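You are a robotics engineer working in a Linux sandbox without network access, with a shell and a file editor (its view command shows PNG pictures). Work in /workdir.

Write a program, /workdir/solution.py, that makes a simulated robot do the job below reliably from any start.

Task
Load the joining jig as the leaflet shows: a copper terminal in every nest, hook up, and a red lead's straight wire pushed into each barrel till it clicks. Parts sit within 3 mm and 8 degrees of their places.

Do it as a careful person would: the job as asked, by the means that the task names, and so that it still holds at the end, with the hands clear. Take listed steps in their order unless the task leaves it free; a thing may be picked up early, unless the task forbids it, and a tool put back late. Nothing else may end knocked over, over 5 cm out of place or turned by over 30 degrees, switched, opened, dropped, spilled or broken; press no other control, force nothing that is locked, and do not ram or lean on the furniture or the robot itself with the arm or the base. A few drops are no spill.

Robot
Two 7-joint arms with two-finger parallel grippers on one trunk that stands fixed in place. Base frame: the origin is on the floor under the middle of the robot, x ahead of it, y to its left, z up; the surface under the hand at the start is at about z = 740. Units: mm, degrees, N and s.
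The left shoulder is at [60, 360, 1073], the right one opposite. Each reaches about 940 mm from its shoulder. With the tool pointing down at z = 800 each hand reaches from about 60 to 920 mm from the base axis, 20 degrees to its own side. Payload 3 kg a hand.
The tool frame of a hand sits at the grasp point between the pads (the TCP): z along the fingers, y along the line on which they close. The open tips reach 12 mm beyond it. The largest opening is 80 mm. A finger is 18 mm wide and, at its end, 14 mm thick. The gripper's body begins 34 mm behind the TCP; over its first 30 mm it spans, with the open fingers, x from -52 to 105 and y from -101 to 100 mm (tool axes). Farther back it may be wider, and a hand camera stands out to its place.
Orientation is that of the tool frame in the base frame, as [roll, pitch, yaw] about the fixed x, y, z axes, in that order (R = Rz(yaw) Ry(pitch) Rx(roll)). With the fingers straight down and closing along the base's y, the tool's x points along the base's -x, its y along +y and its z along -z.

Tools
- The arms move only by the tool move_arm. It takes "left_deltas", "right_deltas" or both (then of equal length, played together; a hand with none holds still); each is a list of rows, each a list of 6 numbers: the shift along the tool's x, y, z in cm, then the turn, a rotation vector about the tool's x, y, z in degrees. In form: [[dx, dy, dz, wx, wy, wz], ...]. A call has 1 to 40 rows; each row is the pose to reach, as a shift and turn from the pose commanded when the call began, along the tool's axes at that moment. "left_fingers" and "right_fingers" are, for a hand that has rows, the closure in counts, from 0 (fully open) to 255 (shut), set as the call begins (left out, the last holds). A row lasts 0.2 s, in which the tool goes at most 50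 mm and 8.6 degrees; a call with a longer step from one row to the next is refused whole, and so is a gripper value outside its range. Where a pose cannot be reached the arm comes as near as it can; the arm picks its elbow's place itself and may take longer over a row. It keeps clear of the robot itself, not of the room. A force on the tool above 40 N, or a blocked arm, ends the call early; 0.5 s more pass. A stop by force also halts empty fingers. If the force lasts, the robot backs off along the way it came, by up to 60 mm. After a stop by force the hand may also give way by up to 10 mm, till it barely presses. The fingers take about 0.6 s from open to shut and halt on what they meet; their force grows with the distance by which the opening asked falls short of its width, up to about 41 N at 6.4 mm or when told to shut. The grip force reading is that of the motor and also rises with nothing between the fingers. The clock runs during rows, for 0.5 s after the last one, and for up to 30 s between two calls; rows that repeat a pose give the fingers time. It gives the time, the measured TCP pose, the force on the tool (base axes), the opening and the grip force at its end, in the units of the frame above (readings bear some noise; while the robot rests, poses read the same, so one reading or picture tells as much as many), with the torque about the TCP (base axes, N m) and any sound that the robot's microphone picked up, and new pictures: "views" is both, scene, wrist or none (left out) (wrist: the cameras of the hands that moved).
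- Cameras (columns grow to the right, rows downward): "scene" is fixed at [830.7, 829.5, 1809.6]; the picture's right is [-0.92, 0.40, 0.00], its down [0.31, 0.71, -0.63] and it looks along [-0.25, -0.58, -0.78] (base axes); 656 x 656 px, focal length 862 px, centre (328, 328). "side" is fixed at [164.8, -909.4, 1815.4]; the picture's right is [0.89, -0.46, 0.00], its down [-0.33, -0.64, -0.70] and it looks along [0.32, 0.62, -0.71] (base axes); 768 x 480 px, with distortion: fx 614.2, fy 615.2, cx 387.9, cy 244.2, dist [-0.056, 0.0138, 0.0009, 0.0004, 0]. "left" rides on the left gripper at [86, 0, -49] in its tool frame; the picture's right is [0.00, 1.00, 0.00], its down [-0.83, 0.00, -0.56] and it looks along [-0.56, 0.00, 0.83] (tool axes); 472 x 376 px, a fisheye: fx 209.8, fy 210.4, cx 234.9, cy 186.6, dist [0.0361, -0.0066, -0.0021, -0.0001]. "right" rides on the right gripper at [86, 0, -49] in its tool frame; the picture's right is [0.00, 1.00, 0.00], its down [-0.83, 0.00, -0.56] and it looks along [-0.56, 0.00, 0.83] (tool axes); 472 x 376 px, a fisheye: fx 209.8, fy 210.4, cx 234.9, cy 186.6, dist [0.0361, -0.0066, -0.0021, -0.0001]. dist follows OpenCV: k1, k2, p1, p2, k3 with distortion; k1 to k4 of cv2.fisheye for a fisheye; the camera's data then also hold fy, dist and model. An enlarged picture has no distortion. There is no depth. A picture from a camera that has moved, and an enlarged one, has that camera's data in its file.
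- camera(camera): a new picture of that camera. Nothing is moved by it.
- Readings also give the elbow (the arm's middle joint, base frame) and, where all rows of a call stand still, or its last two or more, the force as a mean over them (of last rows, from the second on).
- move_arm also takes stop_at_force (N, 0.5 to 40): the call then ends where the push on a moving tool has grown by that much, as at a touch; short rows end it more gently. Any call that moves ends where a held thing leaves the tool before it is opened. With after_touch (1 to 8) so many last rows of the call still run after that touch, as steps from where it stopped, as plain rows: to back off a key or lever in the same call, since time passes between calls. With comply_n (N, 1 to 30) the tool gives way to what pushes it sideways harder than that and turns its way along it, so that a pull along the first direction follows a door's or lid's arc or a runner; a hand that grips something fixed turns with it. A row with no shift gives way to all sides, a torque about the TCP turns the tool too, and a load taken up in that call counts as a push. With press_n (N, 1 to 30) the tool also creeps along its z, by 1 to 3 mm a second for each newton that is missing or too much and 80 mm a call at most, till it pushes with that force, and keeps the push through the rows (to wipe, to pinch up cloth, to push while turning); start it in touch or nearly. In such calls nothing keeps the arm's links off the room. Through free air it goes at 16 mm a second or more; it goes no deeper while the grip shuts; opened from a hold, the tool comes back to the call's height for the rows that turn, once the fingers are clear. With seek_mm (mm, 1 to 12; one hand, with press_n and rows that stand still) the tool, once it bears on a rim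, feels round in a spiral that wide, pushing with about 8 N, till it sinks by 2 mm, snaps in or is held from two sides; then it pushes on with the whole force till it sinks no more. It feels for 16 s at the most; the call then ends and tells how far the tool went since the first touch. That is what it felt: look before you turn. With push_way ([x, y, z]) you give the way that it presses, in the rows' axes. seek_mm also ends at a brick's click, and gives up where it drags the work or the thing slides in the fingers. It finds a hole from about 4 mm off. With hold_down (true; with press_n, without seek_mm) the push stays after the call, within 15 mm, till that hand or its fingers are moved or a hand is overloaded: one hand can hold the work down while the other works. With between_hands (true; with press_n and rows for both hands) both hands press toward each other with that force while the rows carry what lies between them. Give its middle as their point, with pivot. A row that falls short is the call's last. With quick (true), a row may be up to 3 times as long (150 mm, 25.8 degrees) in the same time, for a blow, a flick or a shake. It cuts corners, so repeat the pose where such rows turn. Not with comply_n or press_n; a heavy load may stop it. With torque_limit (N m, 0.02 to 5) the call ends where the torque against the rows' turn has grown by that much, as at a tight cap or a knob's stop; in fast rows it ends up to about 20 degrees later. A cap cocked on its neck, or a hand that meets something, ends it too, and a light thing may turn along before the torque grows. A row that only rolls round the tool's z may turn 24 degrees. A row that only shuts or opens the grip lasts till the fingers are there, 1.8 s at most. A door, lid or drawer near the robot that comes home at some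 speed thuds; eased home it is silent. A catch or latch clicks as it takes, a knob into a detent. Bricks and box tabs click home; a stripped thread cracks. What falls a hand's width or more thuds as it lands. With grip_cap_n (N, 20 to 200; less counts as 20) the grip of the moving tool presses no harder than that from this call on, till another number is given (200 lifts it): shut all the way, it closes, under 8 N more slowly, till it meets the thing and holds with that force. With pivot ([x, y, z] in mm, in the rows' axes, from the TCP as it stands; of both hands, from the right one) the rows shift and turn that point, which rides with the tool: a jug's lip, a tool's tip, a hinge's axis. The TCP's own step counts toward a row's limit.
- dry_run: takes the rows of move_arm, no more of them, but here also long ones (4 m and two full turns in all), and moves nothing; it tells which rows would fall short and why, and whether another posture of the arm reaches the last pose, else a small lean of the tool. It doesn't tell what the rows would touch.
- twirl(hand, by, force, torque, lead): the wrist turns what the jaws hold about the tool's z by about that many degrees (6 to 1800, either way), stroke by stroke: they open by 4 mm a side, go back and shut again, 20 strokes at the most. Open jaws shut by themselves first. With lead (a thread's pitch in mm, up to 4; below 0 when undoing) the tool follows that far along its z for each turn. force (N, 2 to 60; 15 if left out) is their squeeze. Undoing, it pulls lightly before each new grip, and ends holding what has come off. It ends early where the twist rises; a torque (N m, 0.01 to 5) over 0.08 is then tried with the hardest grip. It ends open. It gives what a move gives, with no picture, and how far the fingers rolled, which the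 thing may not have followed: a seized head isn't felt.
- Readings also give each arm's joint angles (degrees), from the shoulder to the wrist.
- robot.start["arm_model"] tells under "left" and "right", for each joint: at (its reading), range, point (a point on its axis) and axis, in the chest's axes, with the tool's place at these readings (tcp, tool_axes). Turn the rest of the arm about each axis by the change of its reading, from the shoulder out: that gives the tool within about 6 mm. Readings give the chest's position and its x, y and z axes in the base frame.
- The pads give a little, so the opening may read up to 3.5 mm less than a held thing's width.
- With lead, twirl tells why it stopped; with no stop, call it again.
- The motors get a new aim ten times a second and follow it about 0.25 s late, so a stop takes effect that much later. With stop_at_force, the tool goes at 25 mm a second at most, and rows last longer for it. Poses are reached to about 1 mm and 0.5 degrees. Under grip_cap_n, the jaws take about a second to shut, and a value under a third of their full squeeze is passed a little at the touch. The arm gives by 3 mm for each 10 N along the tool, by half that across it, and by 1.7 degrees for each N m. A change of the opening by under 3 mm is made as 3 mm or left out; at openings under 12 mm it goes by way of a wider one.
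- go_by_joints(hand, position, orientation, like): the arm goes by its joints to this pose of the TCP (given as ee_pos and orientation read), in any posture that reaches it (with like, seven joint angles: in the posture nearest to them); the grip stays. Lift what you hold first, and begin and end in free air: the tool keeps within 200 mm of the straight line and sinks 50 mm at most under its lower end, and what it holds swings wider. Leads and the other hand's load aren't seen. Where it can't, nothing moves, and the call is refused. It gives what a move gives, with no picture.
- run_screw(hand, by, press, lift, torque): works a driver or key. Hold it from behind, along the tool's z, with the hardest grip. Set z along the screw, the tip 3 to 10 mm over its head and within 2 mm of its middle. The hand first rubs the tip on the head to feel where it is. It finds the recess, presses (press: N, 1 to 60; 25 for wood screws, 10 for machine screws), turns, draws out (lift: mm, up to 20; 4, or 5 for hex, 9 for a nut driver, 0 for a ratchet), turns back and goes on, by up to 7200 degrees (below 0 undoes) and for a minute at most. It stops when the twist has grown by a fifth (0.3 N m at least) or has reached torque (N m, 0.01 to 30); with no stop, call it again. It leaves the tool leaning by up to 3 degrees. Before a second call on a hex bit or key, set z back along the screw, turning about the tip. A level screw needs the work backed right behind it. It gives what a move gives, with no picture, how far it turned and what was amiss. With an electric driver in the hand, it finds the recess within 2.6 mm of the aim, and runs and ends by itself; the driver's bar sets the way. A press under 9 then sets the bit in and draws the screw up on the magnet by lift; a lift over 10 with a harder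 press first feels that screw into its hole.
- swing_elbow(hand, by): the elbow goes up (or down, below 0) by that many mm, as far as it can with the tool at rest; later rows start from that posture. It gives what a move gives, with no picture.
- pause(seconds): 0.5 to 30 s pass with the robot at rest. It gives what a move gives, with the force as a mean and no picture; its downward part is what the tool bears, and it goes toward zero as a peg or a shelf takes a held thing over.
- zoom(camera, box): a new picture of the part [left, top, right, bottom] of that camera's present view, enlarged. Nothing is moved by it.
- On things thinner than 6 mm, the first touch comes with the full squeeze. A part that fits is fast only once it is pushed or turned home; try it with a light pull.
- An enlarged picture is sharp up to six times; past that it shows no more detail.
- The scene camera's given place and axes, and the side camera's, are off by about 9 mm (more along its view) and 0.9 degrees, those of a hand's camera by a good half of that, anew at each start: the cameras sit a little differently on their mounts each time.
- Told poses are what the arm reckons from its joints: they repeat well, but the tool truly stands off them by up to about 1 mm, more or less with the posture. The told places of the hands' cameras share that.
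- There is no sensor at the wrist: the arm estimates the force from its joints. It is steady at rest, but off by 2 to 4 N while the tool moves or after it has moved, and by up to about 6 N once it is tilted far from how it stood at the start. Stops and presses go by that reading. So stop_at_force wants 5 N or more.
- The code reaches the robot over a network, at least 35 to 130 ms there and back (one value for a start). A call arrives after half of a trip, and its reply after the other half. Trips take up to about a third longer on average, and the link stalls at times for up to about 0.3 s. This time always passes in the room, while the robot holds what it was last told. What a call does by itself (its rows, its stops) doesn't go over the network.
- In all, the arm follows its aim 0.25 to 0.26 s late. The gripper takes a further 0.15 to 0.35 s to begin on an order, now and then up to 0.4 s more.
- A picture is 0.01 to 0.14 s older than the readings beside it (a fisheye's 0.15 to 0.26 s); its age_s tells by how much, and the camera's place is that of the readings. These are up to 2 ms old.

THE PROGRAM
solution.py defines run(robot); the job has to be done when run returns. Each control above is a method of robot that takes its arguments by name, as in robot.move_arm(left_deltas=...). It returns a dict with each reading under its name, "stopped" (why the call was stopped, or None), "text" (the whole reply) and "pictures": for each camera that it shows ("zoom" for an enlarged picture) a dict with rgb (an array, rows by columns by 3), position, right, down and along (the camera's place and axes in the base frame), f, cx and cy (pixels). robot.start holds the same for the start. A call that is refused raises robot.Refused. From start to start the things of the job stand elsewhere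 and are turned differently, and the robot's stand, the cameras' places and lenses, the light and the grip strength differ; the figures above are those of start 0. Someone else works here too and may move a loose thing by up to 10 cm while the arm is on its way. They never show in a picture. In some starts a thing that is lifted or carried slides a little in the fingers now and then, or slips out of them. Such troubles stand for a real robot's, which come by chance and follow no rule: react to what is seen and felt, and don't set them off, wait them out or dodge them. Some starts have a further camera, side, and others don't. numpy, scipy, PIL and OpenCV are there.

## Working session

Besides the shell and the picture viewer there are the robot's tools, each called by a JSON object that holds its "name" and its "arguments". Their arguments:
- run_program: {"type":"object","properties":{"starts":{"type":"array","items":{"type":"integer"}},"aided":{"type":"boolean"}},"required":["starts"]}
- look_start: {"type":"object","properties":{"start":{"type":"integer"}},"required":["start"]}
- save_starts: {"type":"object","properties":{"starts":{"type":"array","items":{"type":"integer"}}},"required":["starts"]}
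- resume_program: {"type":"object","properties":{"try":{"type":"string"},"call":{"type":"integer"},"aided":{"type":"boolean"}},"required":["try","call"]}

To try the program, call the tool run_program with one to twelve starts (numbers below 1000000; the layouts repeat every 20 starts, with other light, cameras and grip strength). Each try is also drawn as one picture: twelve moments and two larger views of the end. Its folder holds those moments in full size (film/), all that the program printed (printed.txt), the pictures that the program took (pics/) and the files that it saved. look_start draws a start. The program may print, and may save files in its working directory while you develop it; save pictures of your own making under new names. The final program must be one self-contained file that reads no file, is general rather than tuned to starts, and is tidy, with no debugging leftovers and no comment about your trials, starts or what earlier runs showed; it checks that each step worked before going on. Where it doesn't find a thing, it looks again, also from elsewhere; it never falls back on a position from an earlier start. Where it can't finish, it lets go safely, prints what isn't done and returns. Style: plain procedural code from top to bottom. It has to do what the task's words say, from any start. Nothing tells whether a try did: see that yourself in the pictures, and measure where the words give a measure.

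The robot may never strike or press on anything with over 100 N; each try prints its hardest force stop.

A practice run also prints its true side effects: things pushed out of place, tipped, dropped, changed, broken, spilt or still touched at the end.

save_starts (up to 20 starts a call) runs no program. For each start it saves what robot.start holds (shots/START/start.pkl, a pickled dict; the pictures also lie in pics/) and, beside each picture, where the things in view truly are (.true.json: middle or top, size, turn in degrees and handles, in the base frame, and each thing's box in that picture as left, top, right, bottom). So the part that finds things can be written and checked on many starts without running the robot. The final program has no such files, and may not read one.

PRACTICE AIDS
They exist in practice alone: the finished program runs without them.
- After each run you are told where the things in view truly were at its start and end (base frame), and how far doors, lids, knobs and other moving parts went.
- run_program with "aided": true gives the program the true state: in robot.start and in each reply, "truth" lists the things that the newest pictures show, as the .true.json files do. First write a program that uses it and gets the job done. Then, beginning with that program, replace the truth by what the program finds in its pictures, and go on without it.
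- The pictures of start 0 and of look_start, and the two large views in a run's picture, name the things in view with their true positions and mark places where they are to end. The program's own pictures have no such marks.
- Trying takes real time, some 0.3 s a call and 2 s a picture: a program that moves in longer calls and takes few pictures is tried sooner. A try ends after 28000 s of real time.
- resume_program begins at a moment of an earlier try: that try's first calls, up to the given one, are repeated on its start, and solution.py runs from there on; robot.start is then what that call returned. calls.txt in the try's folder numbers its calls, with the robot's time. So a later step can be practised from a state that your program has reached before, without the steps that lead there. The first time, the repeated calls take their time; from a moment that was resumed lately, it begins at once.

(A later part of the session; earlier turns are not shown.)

View /workdir/v/a.png

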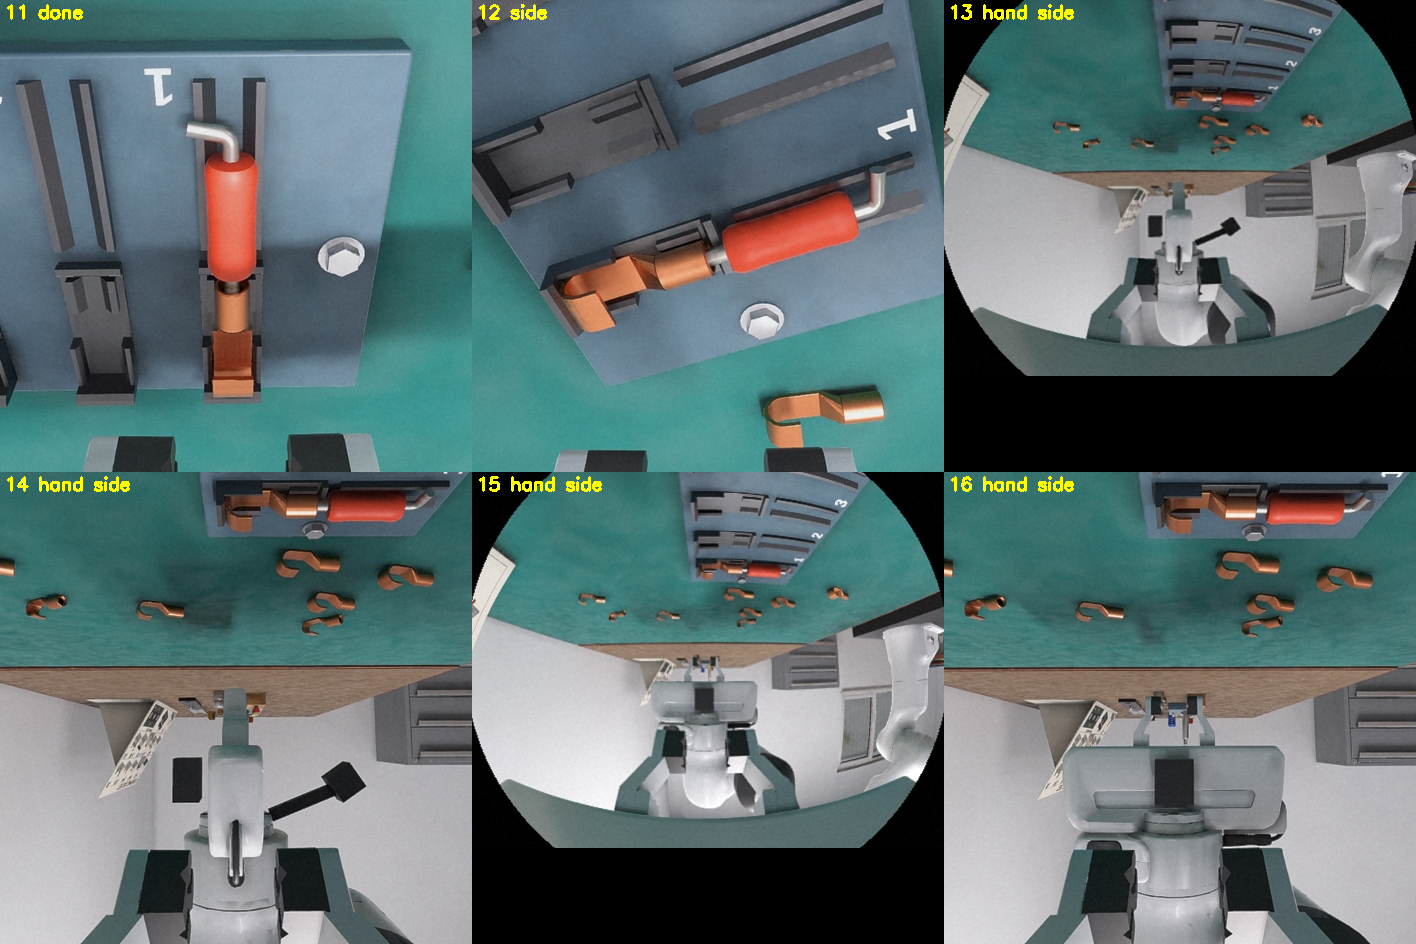

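```bash
cd /workdir
python3 - <<'EOF'
import json,numpy as np
from scipy.optimize import least_squares
c=json.load(open('runs/002_start0/pics/001_zoom.json'))
def pr(X):
    Y=(X-c['position'])@np.array([c['right'],c['down'],c['along']]).T
    return np.array([c['cx'],c['cy']])+c['f']*Y[:2]/Y[2]
def f(x):
    a=np.radians(x[2]);l=np.radians(x[5]); n=np.array([np.cos(a),np.sin(a),0]); s=np.array([-n[1],n[0],0]); up=n*np.sin(l)+[0,0,np.cos(l)]
    br=np.array([x[0],x[1],742]); tr=br+x[4]*up; tl=tr+x[3]*s
    return np.r_[pr(br)-[363,465],pr(tr)-[549,246],pr(tl)-[324,13],pr(tl-x[6]*up)-[224,163]]
r=least_squares(f,[780,-300,0,420,297,30,200]); print(r.x.round(1),r.fun.round(1))
EOF
python3 - <<'EOF'
import pickle,numpy as np
for i in range(20):
    s=pickle.load(open(f'/workdir/shots/{i}/start.pkl','rb')); o=[]
    for c in ('left','right'):
        im=s['pictures'][c]['rgb'].astype(float)[40:220,120:350]; g=(im[...,1]-im[...,0])/(im[...,1]+im[...,0]+10); b=(im[...,2]-im[...,1])/(im[...,2]+im[...,1]+10)
        m=g>.15; o+=[np.percentile(g[m],[5,50,95]).round(2),np.median(b[m]).round(2),int(np.median(im[m][:,1])),round(s['pictures'][c]['f'])]
    print(i,*o)
EOF
```

```text
[ 790.9 -320.2   -4.9  423.3  302.1   30.7  218.5] [-0.2 -0.1  0.2  0.1 -0.2 -0.1  0.2  0.1]
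0 [0.22 0.29 0.36] -0.03 136 210 [0.24 0.32 0.4 ] -0.01 113 210
1 [0.26 0.32 0.39] -0.01 121 210 [0.25 0.32 0.41] -0.01 154 210
2 [0.29 0.34 0.4 ] 0.01 151 210 [0.27 0.35 0.42] 0.02 127 210
3 [0.25 0.31 0.38] -0.02 131 210 [0.24 0.32 0.4 ] -0.02 128 210
4 [0.25 0.32 0.39] -0.02 106 210 [0.21 0.28 0.36] -0.02 111 210
5 [0.24 0.31 0.39] -0.02 110 210 [0.27 0.34 0.41] -0.02 120 210
6 [0.28 0.34 0.41] 0.0 137 210 [0.25 0.31 0.4 ] 0.0 143 210
7 [0.25 0.31 0.38] -0.03 108 210 [0.22 0.31 0.39] -0.04 113 210
8 [0.25 0.31 0.38] -0.02 121 210 [0.24 0.29 0.38] -0.03 129 210
9 [0.25 0.3  0.38] -0.01 134 210 [0.24 0.32 0.4 ] -0.0 124 210
10 [0.27 0.34 0.41] -0.01 129 210 [0.25 0.32 0.4 ] 0.0 137 210
11 [0.25 0.3  0.37] -0.02 141 210 [0.24 0.3  0.38] -0.02 120 210
12 [0.26 0.32 0.39] -0.03 160 210 [0.26 0.33 0.41] 0.0 130 210
13 [0.27 0.33 0.39] -0.02 120 210 [0.26 0.31 0.38] -0.01 144 210
14 [0.28 0.34 0.41] -0.01 108 210 [0.27 0.33 0.41] -0.01 94 210
15 [0.27 0.34 0.42] 0.01 158 210 [0.24 0.31 0.39] -0.01 176 210
16 [0.28 0.34 0.41] -0.02 112 210 [0.24 0.3  0.37] -0.02 130 210
17 [0.21 0.28 0.36] -0.03 147 210 [0.21 0.3  0.39] -0.02 125 210
18 [0.25 0.31 0.39] -0.05 115 210 [0.23 0.29 0.37] -0.03 141 210
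19 [0.3  0.36 0.43] 0.02 134 210 [0.19 0.35 0.44] 0.03 146 210
```

```bash
cd /workdir && ls -R . | head -80 && cat dev/base.py && cat dev/geo.py
```

```text
.:
dev
pics
runs
shots
solution.py
start0
v

./dev:
base.py
cal0.py
e1.py
e2.py
e3.py
e4.py
fitjig.py
fitpart.py
geo.py
lay.py
mont.py
rect.py

./pics:

./runs:
002_start0
003_start18
004_start0
005_start0
006_start0
007_start0

./runs/002_start0:
calls.txt
film
film.png
jig.png
leads.png
leaflet.png
leaflet2.png
pics
printed.txt
solution.py
term.png

./runs/002_start0/film:
00_0s.png
01_0s.png
02_0s.png
03_0s.png
04_0s.png
05_0s.png
06_0s.png
07_0s.png
08_0s.png
09_0s.png
10_0s.png
11_0s.png

./runs/002_start0/pics:
000_left.json
000_left.png
000_right.json
000_right.png
000_scene.json
000_scene.png
000_side.json
000_side.png
001_zoom.json
001_zoom.png
002_zoom.json
002_zoom.png
003_zoom.json
003_zoom.png
004_zoom.json
004_zoom.png
005_zoom.json
005_zoom.png
import numpy as np, cv2, pickle
from scipy.spatial.transform import Rotation as Rot

DOWN = np.diag([-1.0, 1.0, -1.0])
LOG = []

def rz(deg):
    return Rot.from_euler('z', deg, degrees=True).as_matrix()

def rv(*v):
    return Rot.from_rotvec(np.array(v, float), degrees=True).as_matrix()

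def pose(r, hand):
    return np.array(r[hand + '_ee_pos'], float), Rot.from_euler('xyz', r[hand + '_orientation'], degrees=True).as_matrix()

def rows_to(p0, R0, goals, step=35.0, turn=7.0):
    rows, p, R = [], p0, R0
    for q, Q in goals:
        w = Rot.from_matrix(R.T @ Q).as_rotvec()
        n = int(max(1, np.ceil(np.linalg.norm(q - p) / step), np.ceil(np.degrees(np.linalg.norm(w)) / turn)))
        for k in range(1, n + 1):
            pk = p + (q - p) * k / n
            Rk = R @ Rot.from_rotvec(w * k / n).as_matrix()
            rows.append([*(R0.T @ (pk - p0) / 10), *Rot.from_matrix(R0.T @ Rk).as_rotvec(degrees=True)])
        p, R = q, Q
    return [[float(x) for x in r] for r in rows]

ST = {}
def go(robot, hand, goals, step=35.0, hold=1, fingers=None, **kw):
    p0, R0 = pose(ST['r'], hand)
    goals = [(np.array(q, float), Q) for q, Q in goals] or [(p0, R0)]
    rows = rows_to(p0, R0, goals, step)
    rows += [rows[-1]] * hold
    a = {hand + '_deltas': rows}
    if fingers is not None:
        a[hand + '_fingers'] = int(fingers)
    r = robot.move_arm(**a, **kw)
    ST['r'] = r
    p, R = pose(r, hand)
    print(hand, 'go', np.round(goals[-1][0], 1), 'err', np.round(p - goals[-1][0], 1), np.round(Rot.from_matrix(R @ goals[-1][1].T).as_rotvec(degrees=True), 2),
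          'F', r[hand + '_ft_force'], 'w', r[hand + '_width'], r[hand + '_grip_force'], 't', r['clock'], r['stopped'], r.get('sound', ''))
    return r

def snap(robot, cam, box=None, tag=''):
    r = robot.camera(camera=cam) if box is None else robot.zoom(camera=cam, box=[float(b) for b in box])
    pic = dict(r['pictures'][cam if box is None else 'zoom'])
    pic['cam'] = cam; pic['tag'] = tag
    pic['read'] = {k: v for k, v in ST['r'].items() if k not in ('pictures',)}
    pic['keys'] = list(r)
    LOG.append(pic)
    return pic

def dump():
    pickle.dump(LOG, open('log.pkl', 'wb'))

MOUNT_P = np.array([86.0, 0.0, -49.0])
MOUNT_R = np.array([[0, 1, 0], [-0.8267, 0, -0.5627], [-0.5627, 0, 0.8267]], float).T

def fish_px(raw, X):
    t = np.arctan2(np.hypot(X[:, 0], X[:, 1]), X[:, 2])
    k = raw['dist']
    d = t * (1 + k[0] * t**2 + k[1] * t**4 + k[2] * t**6 + k[3] * t**8)
    s = d / np.maximum(np.hypot(X[:, 0], X[:, 1]), 1e-9)
    return np.c_[raw['cx'] + raw['f'] * X[:, 0] * s, raw['cy'] + raw['fy'] * X[:, 1] * s]

def snap_at(robot, hand, centre, rad, tag=''):
    p, R = pose(ST['r'], hand)
    raw = robot.start['pictures'][hand]
    X = (np.array([centre], float) - p - R @ MOUNT_P) @ (R @ MOUNT_R)
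    u = fish_px(raw, X)[0]
    h = raw['f'] * rad / np.linalg.norm(X)
    return snap(robot, hand, [max(0, u[0] - h), max(0, u[1] - h), min(472, u[0] + h), min(376, u[1] + h)], tag)

def view_pose(centre, yaw, tilt, dist):
    R = rz(yaw) @ rv(0, tilt, 0) @ DOWN
    return np.array(centre, float) - R @ (MOUNT_P + dist * MOUNT_R[:, 2]), R
import pickle, numpy as np, cv2
from scipy.spatial import ConvexHull
from scipy.spatial.transform import Rotation as Rot
from scipy.ndimage import map_coordinates
def rv(w): return Rot.from_rotvec(np.array(w,float),degrees=True).as_matrix()
def cam(p,m):
    R=np.array([p['right'],p['down'],p['along']]).T
    U,_,V=np.linalg.svd(R); R=U@V
    return np.array(p['position'])+R@m[:3], R@rv(m[3:6])
def proj(p,m,X):
    C,R=cam(p,m); Y=(X-C)@R
    return np.c_[p['cx']+p['f']*Y[:,0]/Y[:,2]-.5,p['cy']+p['f']*Y[:,1]/Y[:,2]-.5]
def back(p,m,u,z):
    C,R=cam(p,m); d=np.c_[(u[:,0]+.5-p['cx'])/p['f'],(u[:,1]+.5-p['cy'])/p['f'],np.ones(len(u))]@R.T
    return C+d*((z-C[2])/d[:,2])[:,None]
def topo(pieces):
    out=[];off=0;planes=[]
    for V in pieces:
        h=ConvexHull(V); eq=h.equations; planes.append(np.unique(eq.round(6),axis=0))
        for f,s in enumerate(h.simplices):
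            for k in range(3):
                g=h.neighbors[f,k]
                if g>f and eq[f,:3]@eq[g,:3]<0.99999:
                    a,b=[s[j] for j in range(3) if j!=k]; out.append((off+a,off+b,*eq[f,:3],*eq[g,:3]))
        off+=len(V)
    return np.array(out),planes
def samples(pieces,C,step,crease=30):
    E,planes=topo(pieces); V=np.vstack(pieces)
    a=E[:,0].astype(int); b=E[:,1].astype(int); d=C-V[a]
    f1=(E[:,2:5]*d).sum(1)>0; f2=(E[:,5:8]*d).sum(1)>0
    ok=(f1^f2)|(f1&f2&((E[:,2:5]*E[:,5:8]).sum(1)<np.cos(np.radians(crease))))
    A=[];B=[];T=[]
    for i,j in zip(a[ok],b[ok]):
        n=max(1,int(np.linalg.norm(V[i]-V[j])/step)); t=(np.arange(n)+.5)/n
        A+=[i]*n;B+=[j]*n;T+=list(t)
    A=np.array(A);B=np.array(B);T=np.array(T)[:,None]
    X=V[A]*(1-T)+V[B]*T; D=C-X; vis=np.ones(len(X),bool)
    for pl in planes:
        s=X@pl[:,:3].T+pl[:,3]+0.02; r=D@pl[:,:3].T
        with np.errstate(divide='ignore',invalid='ignore'):
            t=-s/r
        lo=np.where(r<0,t,0).max(1).clip(0); hi=np.where(r>0,t,1).min(1)
        vis&=~(hi>lo)
    return A[vis],B[vis],T[vis]
def find(img,u,n,rng,sig=None):
    s=np.arange(-rng-1.5,rng+1.51,0.5); t=np.c_[-n[:,1],n[:,0]]
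    prof=0
    for k in (-1.5,0,1.5):
        P=u[:,None]+n[:,None]*s[None,:,None]+k*t[:,None]
        prof=prof+cv2.remap(img,P[...,0].astype('f4'),P[...,1].astype('f4'),cv2.INTER_LINEAR,borderMode=cv2.BORDER_REPLICATE)/3
    g=np.linalg.norm(prof[:,4:]-prof[:,:-4],axis=2); s=s[2:-2]
    pk=(g[:,1:-1]>=g[:,2:])&(g[:,1:-1]>=g[:,:-2])
    sc=np.minimum(g[:,1:-1],25)*pk*np.exp(-.5*(s[1:-1]/(sig or rng*.6))**2)
    k=sc.argmax(1)+1; i=np.arange(len(u))
    a,b,c=g[i,k-1],g[i,k],g[i,k+1]
    off=s[k]+0.5*np.clip(0.5*(a-c)/np.minimum(a-2*b+c,-1e-6),-1,1)
    return off,b*(sc.max(1)>0)
def box(x0,x1,y0,y1,z0,z1):
    return np.array([[x,y,z] for x in (x0,x1) for y in (y0,y1) for z in (z0,z1)],float)
def prx(x0,x1,yz): return np.array([[x,y,z] for x in (x0,x1) for y,z in yz],float)
def pry(y0,y1,xz): return np.array([[x,y,z] for y in (y0,y1) for x,z in xz],float)
def draw(p,u,s=2,col=(0,255,255)):
    im=cv2.resize(p['rgb'][:,:,::-1],None,fx=s,fy=s,interpolation=cv2.INTER_CUBIC)
    for q in u:
        if np.all(np.abs(q)<5000): cv2.circle(im,(int(round((q[0]+.5)*s-.5)),int(round((q[1]+.5)*s-.5))),1 if s>1 else 0,col,-1)
    return im
```

```bash
cd /workdir && cat dev/fitjig.py && cat dev/fitpart.py && cat dev/e4.py && cat dev/mont.py
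```

```text
import sys; sys.path.insert(0,'dev')
from geo import *
L=pickle.load(open('runs/005_start0/log.pkl','rb'))
L0=pickle.load(open('runs/004_start0/log.pkl','rb'))
P=[L[i] for i in range(0,22)]+[L0[i] for i in (0,2,4,6,8,10,12)]
G=dict(px=56.6,py=201.4,ph=10,r0=-51.07,r1=-4.05,ri=3.19,rt=6.17,ro=8.24,rh=3,l0=1.5,lt=3.73,lb=4.61,ly=9,lh=3.68,fh=1.47,fy=8.96,c0=5.9,c1=17.97,ci=2.6,ct=4.88,co=6.93,ch=3.82,
 s0=29.92,si=6.41,st=7.57,so=9.06,sh=6.52,bb=46.0,bt=47.7,b1=51.1,by=9,bh=11.3,bk=10,sk=1.6)
K=list(G)
def model(g,sts):
    g=dict(zip(K,g)); globals().update(g)
    st_=[]
    for s in (1,-1):
        st_+=[prx(r0,r1,[(s*ri,0),(s*rt,rh),(s*ro,rh),(s*ro,0)]),prx(c0,c1,[(s*ci,fh),(s*ct,ch),(s*co,ch),(s*co,fh)]),
              prx(s0,bt+.3,[(s*si,fh),(s*st,sh),(s*so,sh),(s*so,fh)])]
    st_+=[pry(-ly,ly,[(l0,0),(l0,lh),(lt,lh),(lb,fh),(lb,0)]),box(l0+.5,b1-.5,-fy,fy,0,fh),pry(-by,by,[(bb,0),(bb,bk),(bt,bh),(b1,bh),(b1,0)])]
    return [box(-px,px,-py,py,-ph,0)]+[v+[0,160-40*i,0] for i in sts for v in st_]
g=np.array(list(G.values()),float); m=np.array([2.49,-2.69,-8.4,.36,.44,.25]); J=np.array([578.24,-19.94,749.71,0,0,.05])
nuis=np.zeros((len(P),6))
imgs=[cv2.GaussianBlur(p['rgb'].astype('f4'),(0,0),0.7) for p in P]
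def world(J,X): return X@rv(J[3:]).T+J[:3]
for it,rng in enumerate([.8,.8,.8,.8,.6,.5,.4,.4,.3,.3,.3]):
    N=len(g)+12+6*len(P); H=np.zeros((N,N)); b=np.zeros(N); stats=[]; U=[]
    sts=range(0,6)
    pcs=model(g,sts); V=np.vstack(pcs); dV=[(np.vstack(model(g+1e-3*e,sts))-V)/1e-3 for e in np.eye(len(g))]
    for k,p in enumerate(P):
        mk=m+nuis[k]; C,R=cam(p,mk); Cj=(C-J[:3])@rv(J[3:])
        A,B,T=samples(pcs,Cj,1.0,4)
        X=V[A]*(1-T)+V[B]*T; u=proj(p,mk,world(J,X))
        ok=(u>6).all(1)&(u<465).all(1)&((world(J,X)-C)@R[:,2]>20); A,B,T,X,u=A[ok],B[ok],T[ok],X[ok],u[ok]
        t=proj(p,mk,world(J,X+1e-3*(V[B]-V[A])))-u; t/=np.linalg.norm(t,axis=1)[:,None]+1e-12; n=np.c_[-t[:,1],t[:,0]]
        sc=p['f']/135
        off,s=find(imgs[k],u,n,max(2,rng*sc*1.5)); w=np.clip((s-5)/15,0,1)/(1+(off/(max(.5,rng*sc*.5)))**2)**2
        Jm=np.zeros((len(u),N))
        for i,d in enumerate(dV): Jm[:,i]=((proj(p,mk,world(J,X+1e-3*(d[A]*(1-T)+d[B]*T)))-u)*n).sum(1)/1e-3
        for i,e in enumerate(np.eye(6)*1e-3):
            Jm[:,len(g)+i]=Jm[:,len(g)+12+6*k+i]=((proj(p,mk+e,world(J,X))-u)*n).sum(1)/1e-3
            Jm[:,len(g)+6+i]=((proj(p,mk,world(J+e,X))-u)*n).sum(1)/1e-3
        w=w*0.1
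        H+=Jm.T@(Jm*w[:,None]); b+=Jm.T@(w*off); stats.append(np.median(np.abs(off[s>12]))); U.append(u)
    pr=np.r_[np.full(len(g),1.),np.full(12,1e-2),np.tile([1/.4**2]*3+[1/.05**2]*3,len(P))]
    if it<1: pr[:len(g)]=1e4
    b[len(g)+12:]-=pr[len(g)+12:]*nuis.ravel()
    d=np.linalg.solve(H+np.diag(pr),b); g+=d[:len(g)]; m+=d[len(g):len(g)+6]; J+=d[len(g)+6:len(g)+12]; nuis+=d[len(g)+12:].reshape(-1,6)
    print(it,np.mean(stats).round(2),m.round(2),J.round(2))
print({k:round(float(v),2) for k,v in zip(K,g)}); print(np.round(stats,2)); print(nuis[::2].round(2))
from mont import montage
montage([draw(P[k],U[k]) for k in (18,24)],2,'v/a.png')
import sys; sys.path.insert(0,'dev')
from geo import *
from mont import montage
L=pickle.load(open('runs/005_start0/log.pkl','rb'))
def ring(x,r,zc=0,n=24):
    a=(np.arange(n)+.5)*2*np.pi/n
    return np.c_[np.full(n,x),r*np.cos(a),zc+r*np.sin(a)]
if sys.argv[1]=='t':
    P=L[22:30]
    G=dict(br=4.8,bz=4.8,bl=14,w=6,x1=21.5,th=1.5,hx=34,hr=7,tx=29.5,wr=4.6,ch=.4)
    def model(g,_=None):
        globals().update(dict(zip(K,g)))
        out=[np.vstack([ring(0,br-ch,bz),ring(ch,br,bz),ring(bl,br,bz)]),np.vstack([ring(bl,wr,bz,8),box(x1,x1,-w,w,0,th)[:4]]),box(x1,hx,-w,w,0,th),box(tx,hx,-w,w,2*hr-th,2*hr)]
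        a=np.linspace(-np.pi/2,np.pi/2,9)
        for i in range(8): out.append(pry(-w,w,[(hx+r*np.cos(b),hr+r*np.sin(b)) for r in (hr,hr-th) for b in a[i:i+2]]))
        return [v-[20.5,0,0] for v in out]
    m=np.array([2.48,-2.69,-8.39,.36,.44,.24]); J=np.array([649,262,739.8,0,0,29.]); pm=1e2
    feat=lambda rgb:(rgb[...,:1]-rgb[...,1:2])/(rgb.sum(2,keepdims=True)+30)*600*np.array([1,0,0],'f4')
else:
    P=L[30:38]
    G=dict(sl=34,re=5.2,xa=1.5,ra=6.15,xb=4,rb=6.3,xc=9,rc=6.0,wr=2,wl=17,cl=2,cr=1,k0=3,kr=3,ka=75,kl=7)
    def model(g,_=None):
        globals().update(dict(zip(K,g))); h=sl/2
        out=[np.vstack([ring(s*h,re),ring(s*(h-xa),ra),ring(s*(h-xb),rb),ring(s*(h-xc),rc)]) for s in (1,-1)]
        out+=[np.vstack([ring(h-xc,rc),ring(xc-h,rc)]),np.vstack([ring(h-1,wr),ring(h+wl-cl,wr),ring(h+wl,cr)])]
        def kring(a,l=0):
            c=np.array([-h-k0-kr*np.sin(a)-l*np.cos(a),-kr*(1-np.cos(a))-l*np.sin(a),0]); return ring(0,wr)@rv([0,0,np.degrees(a)]).T+c
        A=np.radians(ka); rs=[ring(-h+1,wr)]+[kring(A*i/3) for i in range(4)]+[kring(A,kl)]
        return out+[np.vstack(rs[i:i+2]) for i in range(5)]
    m=np.zeros(6); J=np.array([516,-334,746.2,0,0,-17.]); pm=1e-2
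    feat=lambda rgb:(rgb[...,:1]-rgb[...,1:2])/(rgb.sum(2,keepdims=True)+30)*600*np.array([1,0,0],'f4')
K=list(G); g=np.array(list(G.values()),float)
def world(J,X): return X@(rv([0,0,J[5]])@rv([J[3],J[4],0])).T+J[:3]
imgs=[cv2.GaussianBlur(feat(p['rgb'].astype('f4')).astype('f4'),(0,0),0.7) for p in P]
raw=[cv2.GaussianBlur(p['rgb'].astype('f4'),(0,0),0.7) for p in P]
if sys.argv[1]=='l':
    from scipy.optimize import least_squares
    cs=[]
    for im in imgs:
        n,lab,st,c=cv2.connectedComponentsWithStats((im[...,0]>80).astype('u1')); cs.append(c[1+st[1:,4].argmax()])
    r=least_squares(lambda x:np.r_[np.concatenate([proj(p,x[:6],x[None,6:])[0]-c for p,c in zip(P,cs)]),x[:3]*.1,x[3:6]*2,(x[8]-746)*3],np.r_[m,J[:3]])
    print(r.x.round(1),r.fun.round(1)); m=r.x[:6]; J[:3]=r.x[6:]
def sil(pcs,p,mk,J,step=3):
    V=np.vstack(pcs); u=proj(p,mk,world(J,V)); off=0; hs=[]; A=[];B=[];T=[]
    for v in pcs:
        h=ConvexHull(u[off:off+len(v)]); hs.append(h.equations); k=h.vertices+off
        for i,j in zip(k,np.roll(k,-1)):
            n=int(np.linalg.norm(u[i]-u[j])/step+.5); A+=[i]*n;B+=[j]*n;T+=list((np.arange(n)+.5)/max(n,1))
        off+=len(v)
    A=np.array(A);B=np.array(B);T=np.array(T)[:,None]; t=u[B]-u[A]; t/=np.linalg.norm(t,axis=1)[:,None]; n=np.c_[t[:,1],-t[:,0]]
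    q=u[A]*(1-T)+u[B]*T+n*1.5; ok=np.ones(len(q),bool)
    for e in hs: ok&=(q@e[:,:2].T+e[:,2]).max(1)>0
    return A[ok],B[ok],T[ok],n[ok]
nuis=np.zeros((len(P),6))
for it,rng in enumerate([2,2,1.5,1.5,1,1,1,.8,.6,.5,.4,.4,.3,.3,.3,.3]):
    N=len(g)+12+6*len(P); H=np.zeros((N,N)); b=np.zeros(N); stats=[]; U=[]
    pcs=model(g); V=np.vstack(pcs); dV=[(np.vstack(model(g+1e-3*e))-V)/1e-3 for e in np.eye(len(g))]
    for k,p in enumerate(P):
        mk=m+nuis[k]; A,B,T,n=sil(pcs,p,mk,J); X=V[A]*(1-T)+V[B]*T; u=proj(p,mk,world(J,X)); sc=p['f']/135
        off,s=find((imgs if it<8 else raw)[k],u,n,max(2,rng*sc*1.5)); w=np.clip((s-5)/15,0,1)/(1+(off/(max(.7,rng*sc*.7)))**2)**2
        Jm=np.zeros((len(u),N))
        for i,d in enumerate(dV): Jm[:,i]=((proj(p,mk,world(J,X+1e-3*(d[A]*(1-T)+d[B]*T)))-u)*n).sum(1)/1e-3
        for i,e in enumerate(np.eye(6)*1e-3):
            Jm[:,len(g)+i]=Jm[:,len(g)+12+6*k+i]=((proj(p,mk+e,world(J,X))-u)*n).sum(1)/1e-3
            Jm[:,len(g)+6+i]=((proj(p,mk,world(J+e,X))-u)*n).sum(1)/1e-3
        H+=Jm.T@(Jm*w[:,None]); b+=Jm.T@(w*off); stats.append(np.median(np.abs(off[s>12]))); U.append(u)
    pr=np.r_[np.full(len(g),1.),np.full(6,1e6 if pm>1 else 1),np.full(6,1e-2),np.tile([1/.2**2]*3+[1/.02**2]*3,len(P))]
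    if it<2: pr[:len(g)]=1e4
    b[len(g)+12:]-=pr[len(g)+12:]*nuis.ravel()
    d=np.linalg.solve(H+np.diag(pr),b); g+=d[:len(g)]; m+=d[len(g):len(g)+6]; J+=d[len(g)+6:len(g)+12]; nuis+=d[len(g)+12:].reshape(-1,6)
    if it in (7,15): print(it,np.mean(stats).round(2),m.round(2),J.round(2)); print({k:round(float(v),2) for k,v in zip(K,g)})
print(np.round(stats,2)); print(nuis[:,:3].round(2).tolist())
montage([draw(P[k],U[k],1) for k in (1,3,6,7)],4,f'v/{sys.argv[1]}.png')
def run(robot):
    ST['r'] = robot.start
    go(robot, 'right', [([450, -450, 1000], DOWN)])
    p0, R0 = pose(ST['r'], 'left')
    rng = np.random.default_rng(0)
    for k in range(22):
        if k < 8: q, Q = np.array([600, 200, 880]) + rng.uniform(-90, 90, 3), rz(rng.uniform(-40, 40)) @ DOWN
        elif k < 16: q, Q = p0 + rng.uniform(-5, 5, 3), R0
        else: q, Q = p0, R0
        rows = rows_to(p0, R0, [(q, Q)]); rows += [rows[-1]] * (k % 2 * 2)
        r = ST['r'] = robot.move_arm(left_deltas=rows, left_fingers=178)
        p, R = pose(r, 'left'); p0, R0 = q, Q
        print('CMD', k, np.round(p - q, 1), np.round(Rot.from_matrix(R @ Q.T).as_rotvec(degrees=True), 2), r['left_ft_force'], r['chest position'])
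    # terminal
    R = rz(28.66) @ DOWN
    c = np.array([649.66, 262.41, 739.77]) + rz(28.66) @ [10, 0, 7.5 + TIP]
    go(robot, 'left', [(c + [0, 0, 70], R), (c + [0, 0, 30], R)], hold=2)
    snap_at(robot, 'left', c - [0, 0, 12], 45, 'pre')
    go(robot, 'left', [(c, R)], step=10, hold=2)
    go(robot, 'left', [(c, R)], step=10, hold=1)
    print(pose(ST['r'], 'left')[0] - c)
    snap_at(robot, 'left', c - [8, 4, 12], 32, 'around')
    go(robot, 'left', [], fingers=255, hold=0)
    snap_at(robot, 'left', c - [8, 4, 12], 32, 'shut')
    n = np.array([578.25 + 5 + 30.5, -19.94 + 160, 749.71 + 1.47 + 7.5 + TIP])
    go(robot, 'left', [(c + [0, 0, 45], R), (n + [0, 0, 35], DOWN), (n + [0, 0, 15], DOWN)], hold=2)
    go(robot, 'left', [(n + [0, 0, 15], DOWN)], hold=1)
    snap_at(robot, 'left', n - [12, 0, 5], 45, 'hover')
    go(robot, 'left', [(n + [0, 0, 0.3], DOWN)], step=3, hold=2)
    snap_at(robot, 'left', n - [12, 0, 12], 45, 'down')
    go(robot, 'left', [], fingers=190, hold=0)
    go(robot, 'left', [(n + [0, 0, 50], DOWN)])
    snap_at(robot, 'left', n - [12, 0, 12], 45, 'left')
    go(robot, 'left', [([450, 480, 950], DOWN)])
    # lead
    R = rz(-16.92) @ DOWN
    c = np.array([514.2, -331.41, 740 + 4.2 + TIP])
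    go(robot, 'right', [(c + [0, 0, 70], R), (c + [0, 0, 30], R)], hold=2, fingers=178)
    snap_at(robot, 'right', c - [0, 0, 10], 45, 'pre')
    go(robot, 'right', [(c, R)], step=10, hold=2)
    go(robot, 'right', [(c, R)], step=10, hold=1)
    print(pose(ST['r'], 'right')[0] - c)
    go(robot, 'right', [], fingers=255, hold=0)
    snap_at(robot, 'right', c - [0, 0, 10], 36, 'shut')
    n = np.array([578.25 - 1 - 33.4, -19.94 + 160, 749.71 + 4.3 + TIP])
    go(robot, 'right', [(c + [0, 0, 45], R), (n + [0, 0, 35], DOWN), (n + [0, 0, 12], DOWN)], hold=2)
    go(robot, 'right', [(n + [0, 0, 12], DOWN)], hold=1)
    snap_at(robot, 'right', n - [0, 0, 2], 45, 'hover')
    go(robot, 'right', [(n, DOWN)], step=3, hold=2)
    go(robot, 'right', [(n, DOWN)], step=3, hold=1)
    snap_at(robot, 'right', n - [0, 0, 10], 45, 'down')
    for k in range(26):
        p, R = pose(ST['r'], 'right')
        r = robot.move_arm(right_deltas=[[-(0.3 if k < 4 else 0.1), 0, 0, 0, 0, 0]] * 3)
        ST['r'] = r
        print(k, np.round(pose(r, 'right')[0] - n, 1), r['right_ft_force'], r['right_moment'], r['stopped'], [l for l in r['text'].split('\n') if not l.startswith(('left', 'right', 'chest', 'clock'))])
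        if r['right_ft_force'][0] < -30: break
    snap_at(robot, 'right', n + [18, 0, -10], 45, 'pushed')
    robot.move_arm(right_deltas=[[0.4, 0, 0, 0, 0, 0]] * 3); ST['r'] = robot.move_arm(right_deltas=[[0.4, 0, 0, 0, 0, 0]] * 3); print(ST['r']['right_ft_force'], pose(ST['r'], 'right')[0] - n)
    go(robot, 'right', [], fingers=190, hold=0)
    go(robot, 'right', [(n + [30, 0, 60], DOWN)])
    snap_at(robot, 'right', n + [30, 0, -10], 55, 'done')
    go(robot, 'right', [view_pose([585, 140, 756], 70, 0, 150)])
    snap_at(robot, 'right', [585, 140, 756], 55, 'side')
    go(robot, 'left', [([620, 330, 830], rz(0) @ DOWN)], fingers=178)
    for yaw, d in ((90, 0), (-90, 0)):
        go(robot, 'right', [([560, -150, 900], DOWN)])
        go(robot, 'right', [([620, 60, 900], rz(90) @ rv(0, -50, 0) @ DOWN)])
        snap(robot, 'right', None, 'hand side')
        snap(robot, 'right', [135, 90, 335, 290], 'hand side')
        LOG[-1]['other'] = pose(ST['r'], 'left')
        go(robot, 'left', [([620, 360, 830], rz(-90) @ DOWN)])
    dump()
TIP = 12.4
import sys, pickle, cv2, numpy as np
def montage(ims, cols, out, size=None):
    if size: ims=[cv2.resize(i,(size,int(size*i.shape[0]/i.shape[1])),interpolation=cv2.INTER_AREA) for i in ims]
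    H=max(i.shape[0] for i in ims); W=max(i.shape[1] for i in ims)
    rows=(len(ims)+cols-1)//cols
    M=np.zeros((rows*H,cols*W,3),np.uint8)
    for k,i in enumerate(ims):
        M[k//cols*H:k//cols*H+i.shape[0],k%cols*W:k%cols*W+i.shape[1]]=i
    cv2.imwrite(out,M)
if __name__=='__main__':
    L=pickle.load(open(sys.argv[1],'rb')); idx=eval(sys.argv[2]); ims=[]
    for k in idx:
        im=L[k]['rgb'][:,:,::-1].copy(); cv2.putText(im,f"{k} {L[k].get('tag','')}",(4,18),0,0.6,(0,255,255),2); ims.append(im)
    montage(ims,int(sys.argv[3]),'/workdir/v/a.png',int(sys.argv[4]) if len(sys.argv)>4 else None)
```

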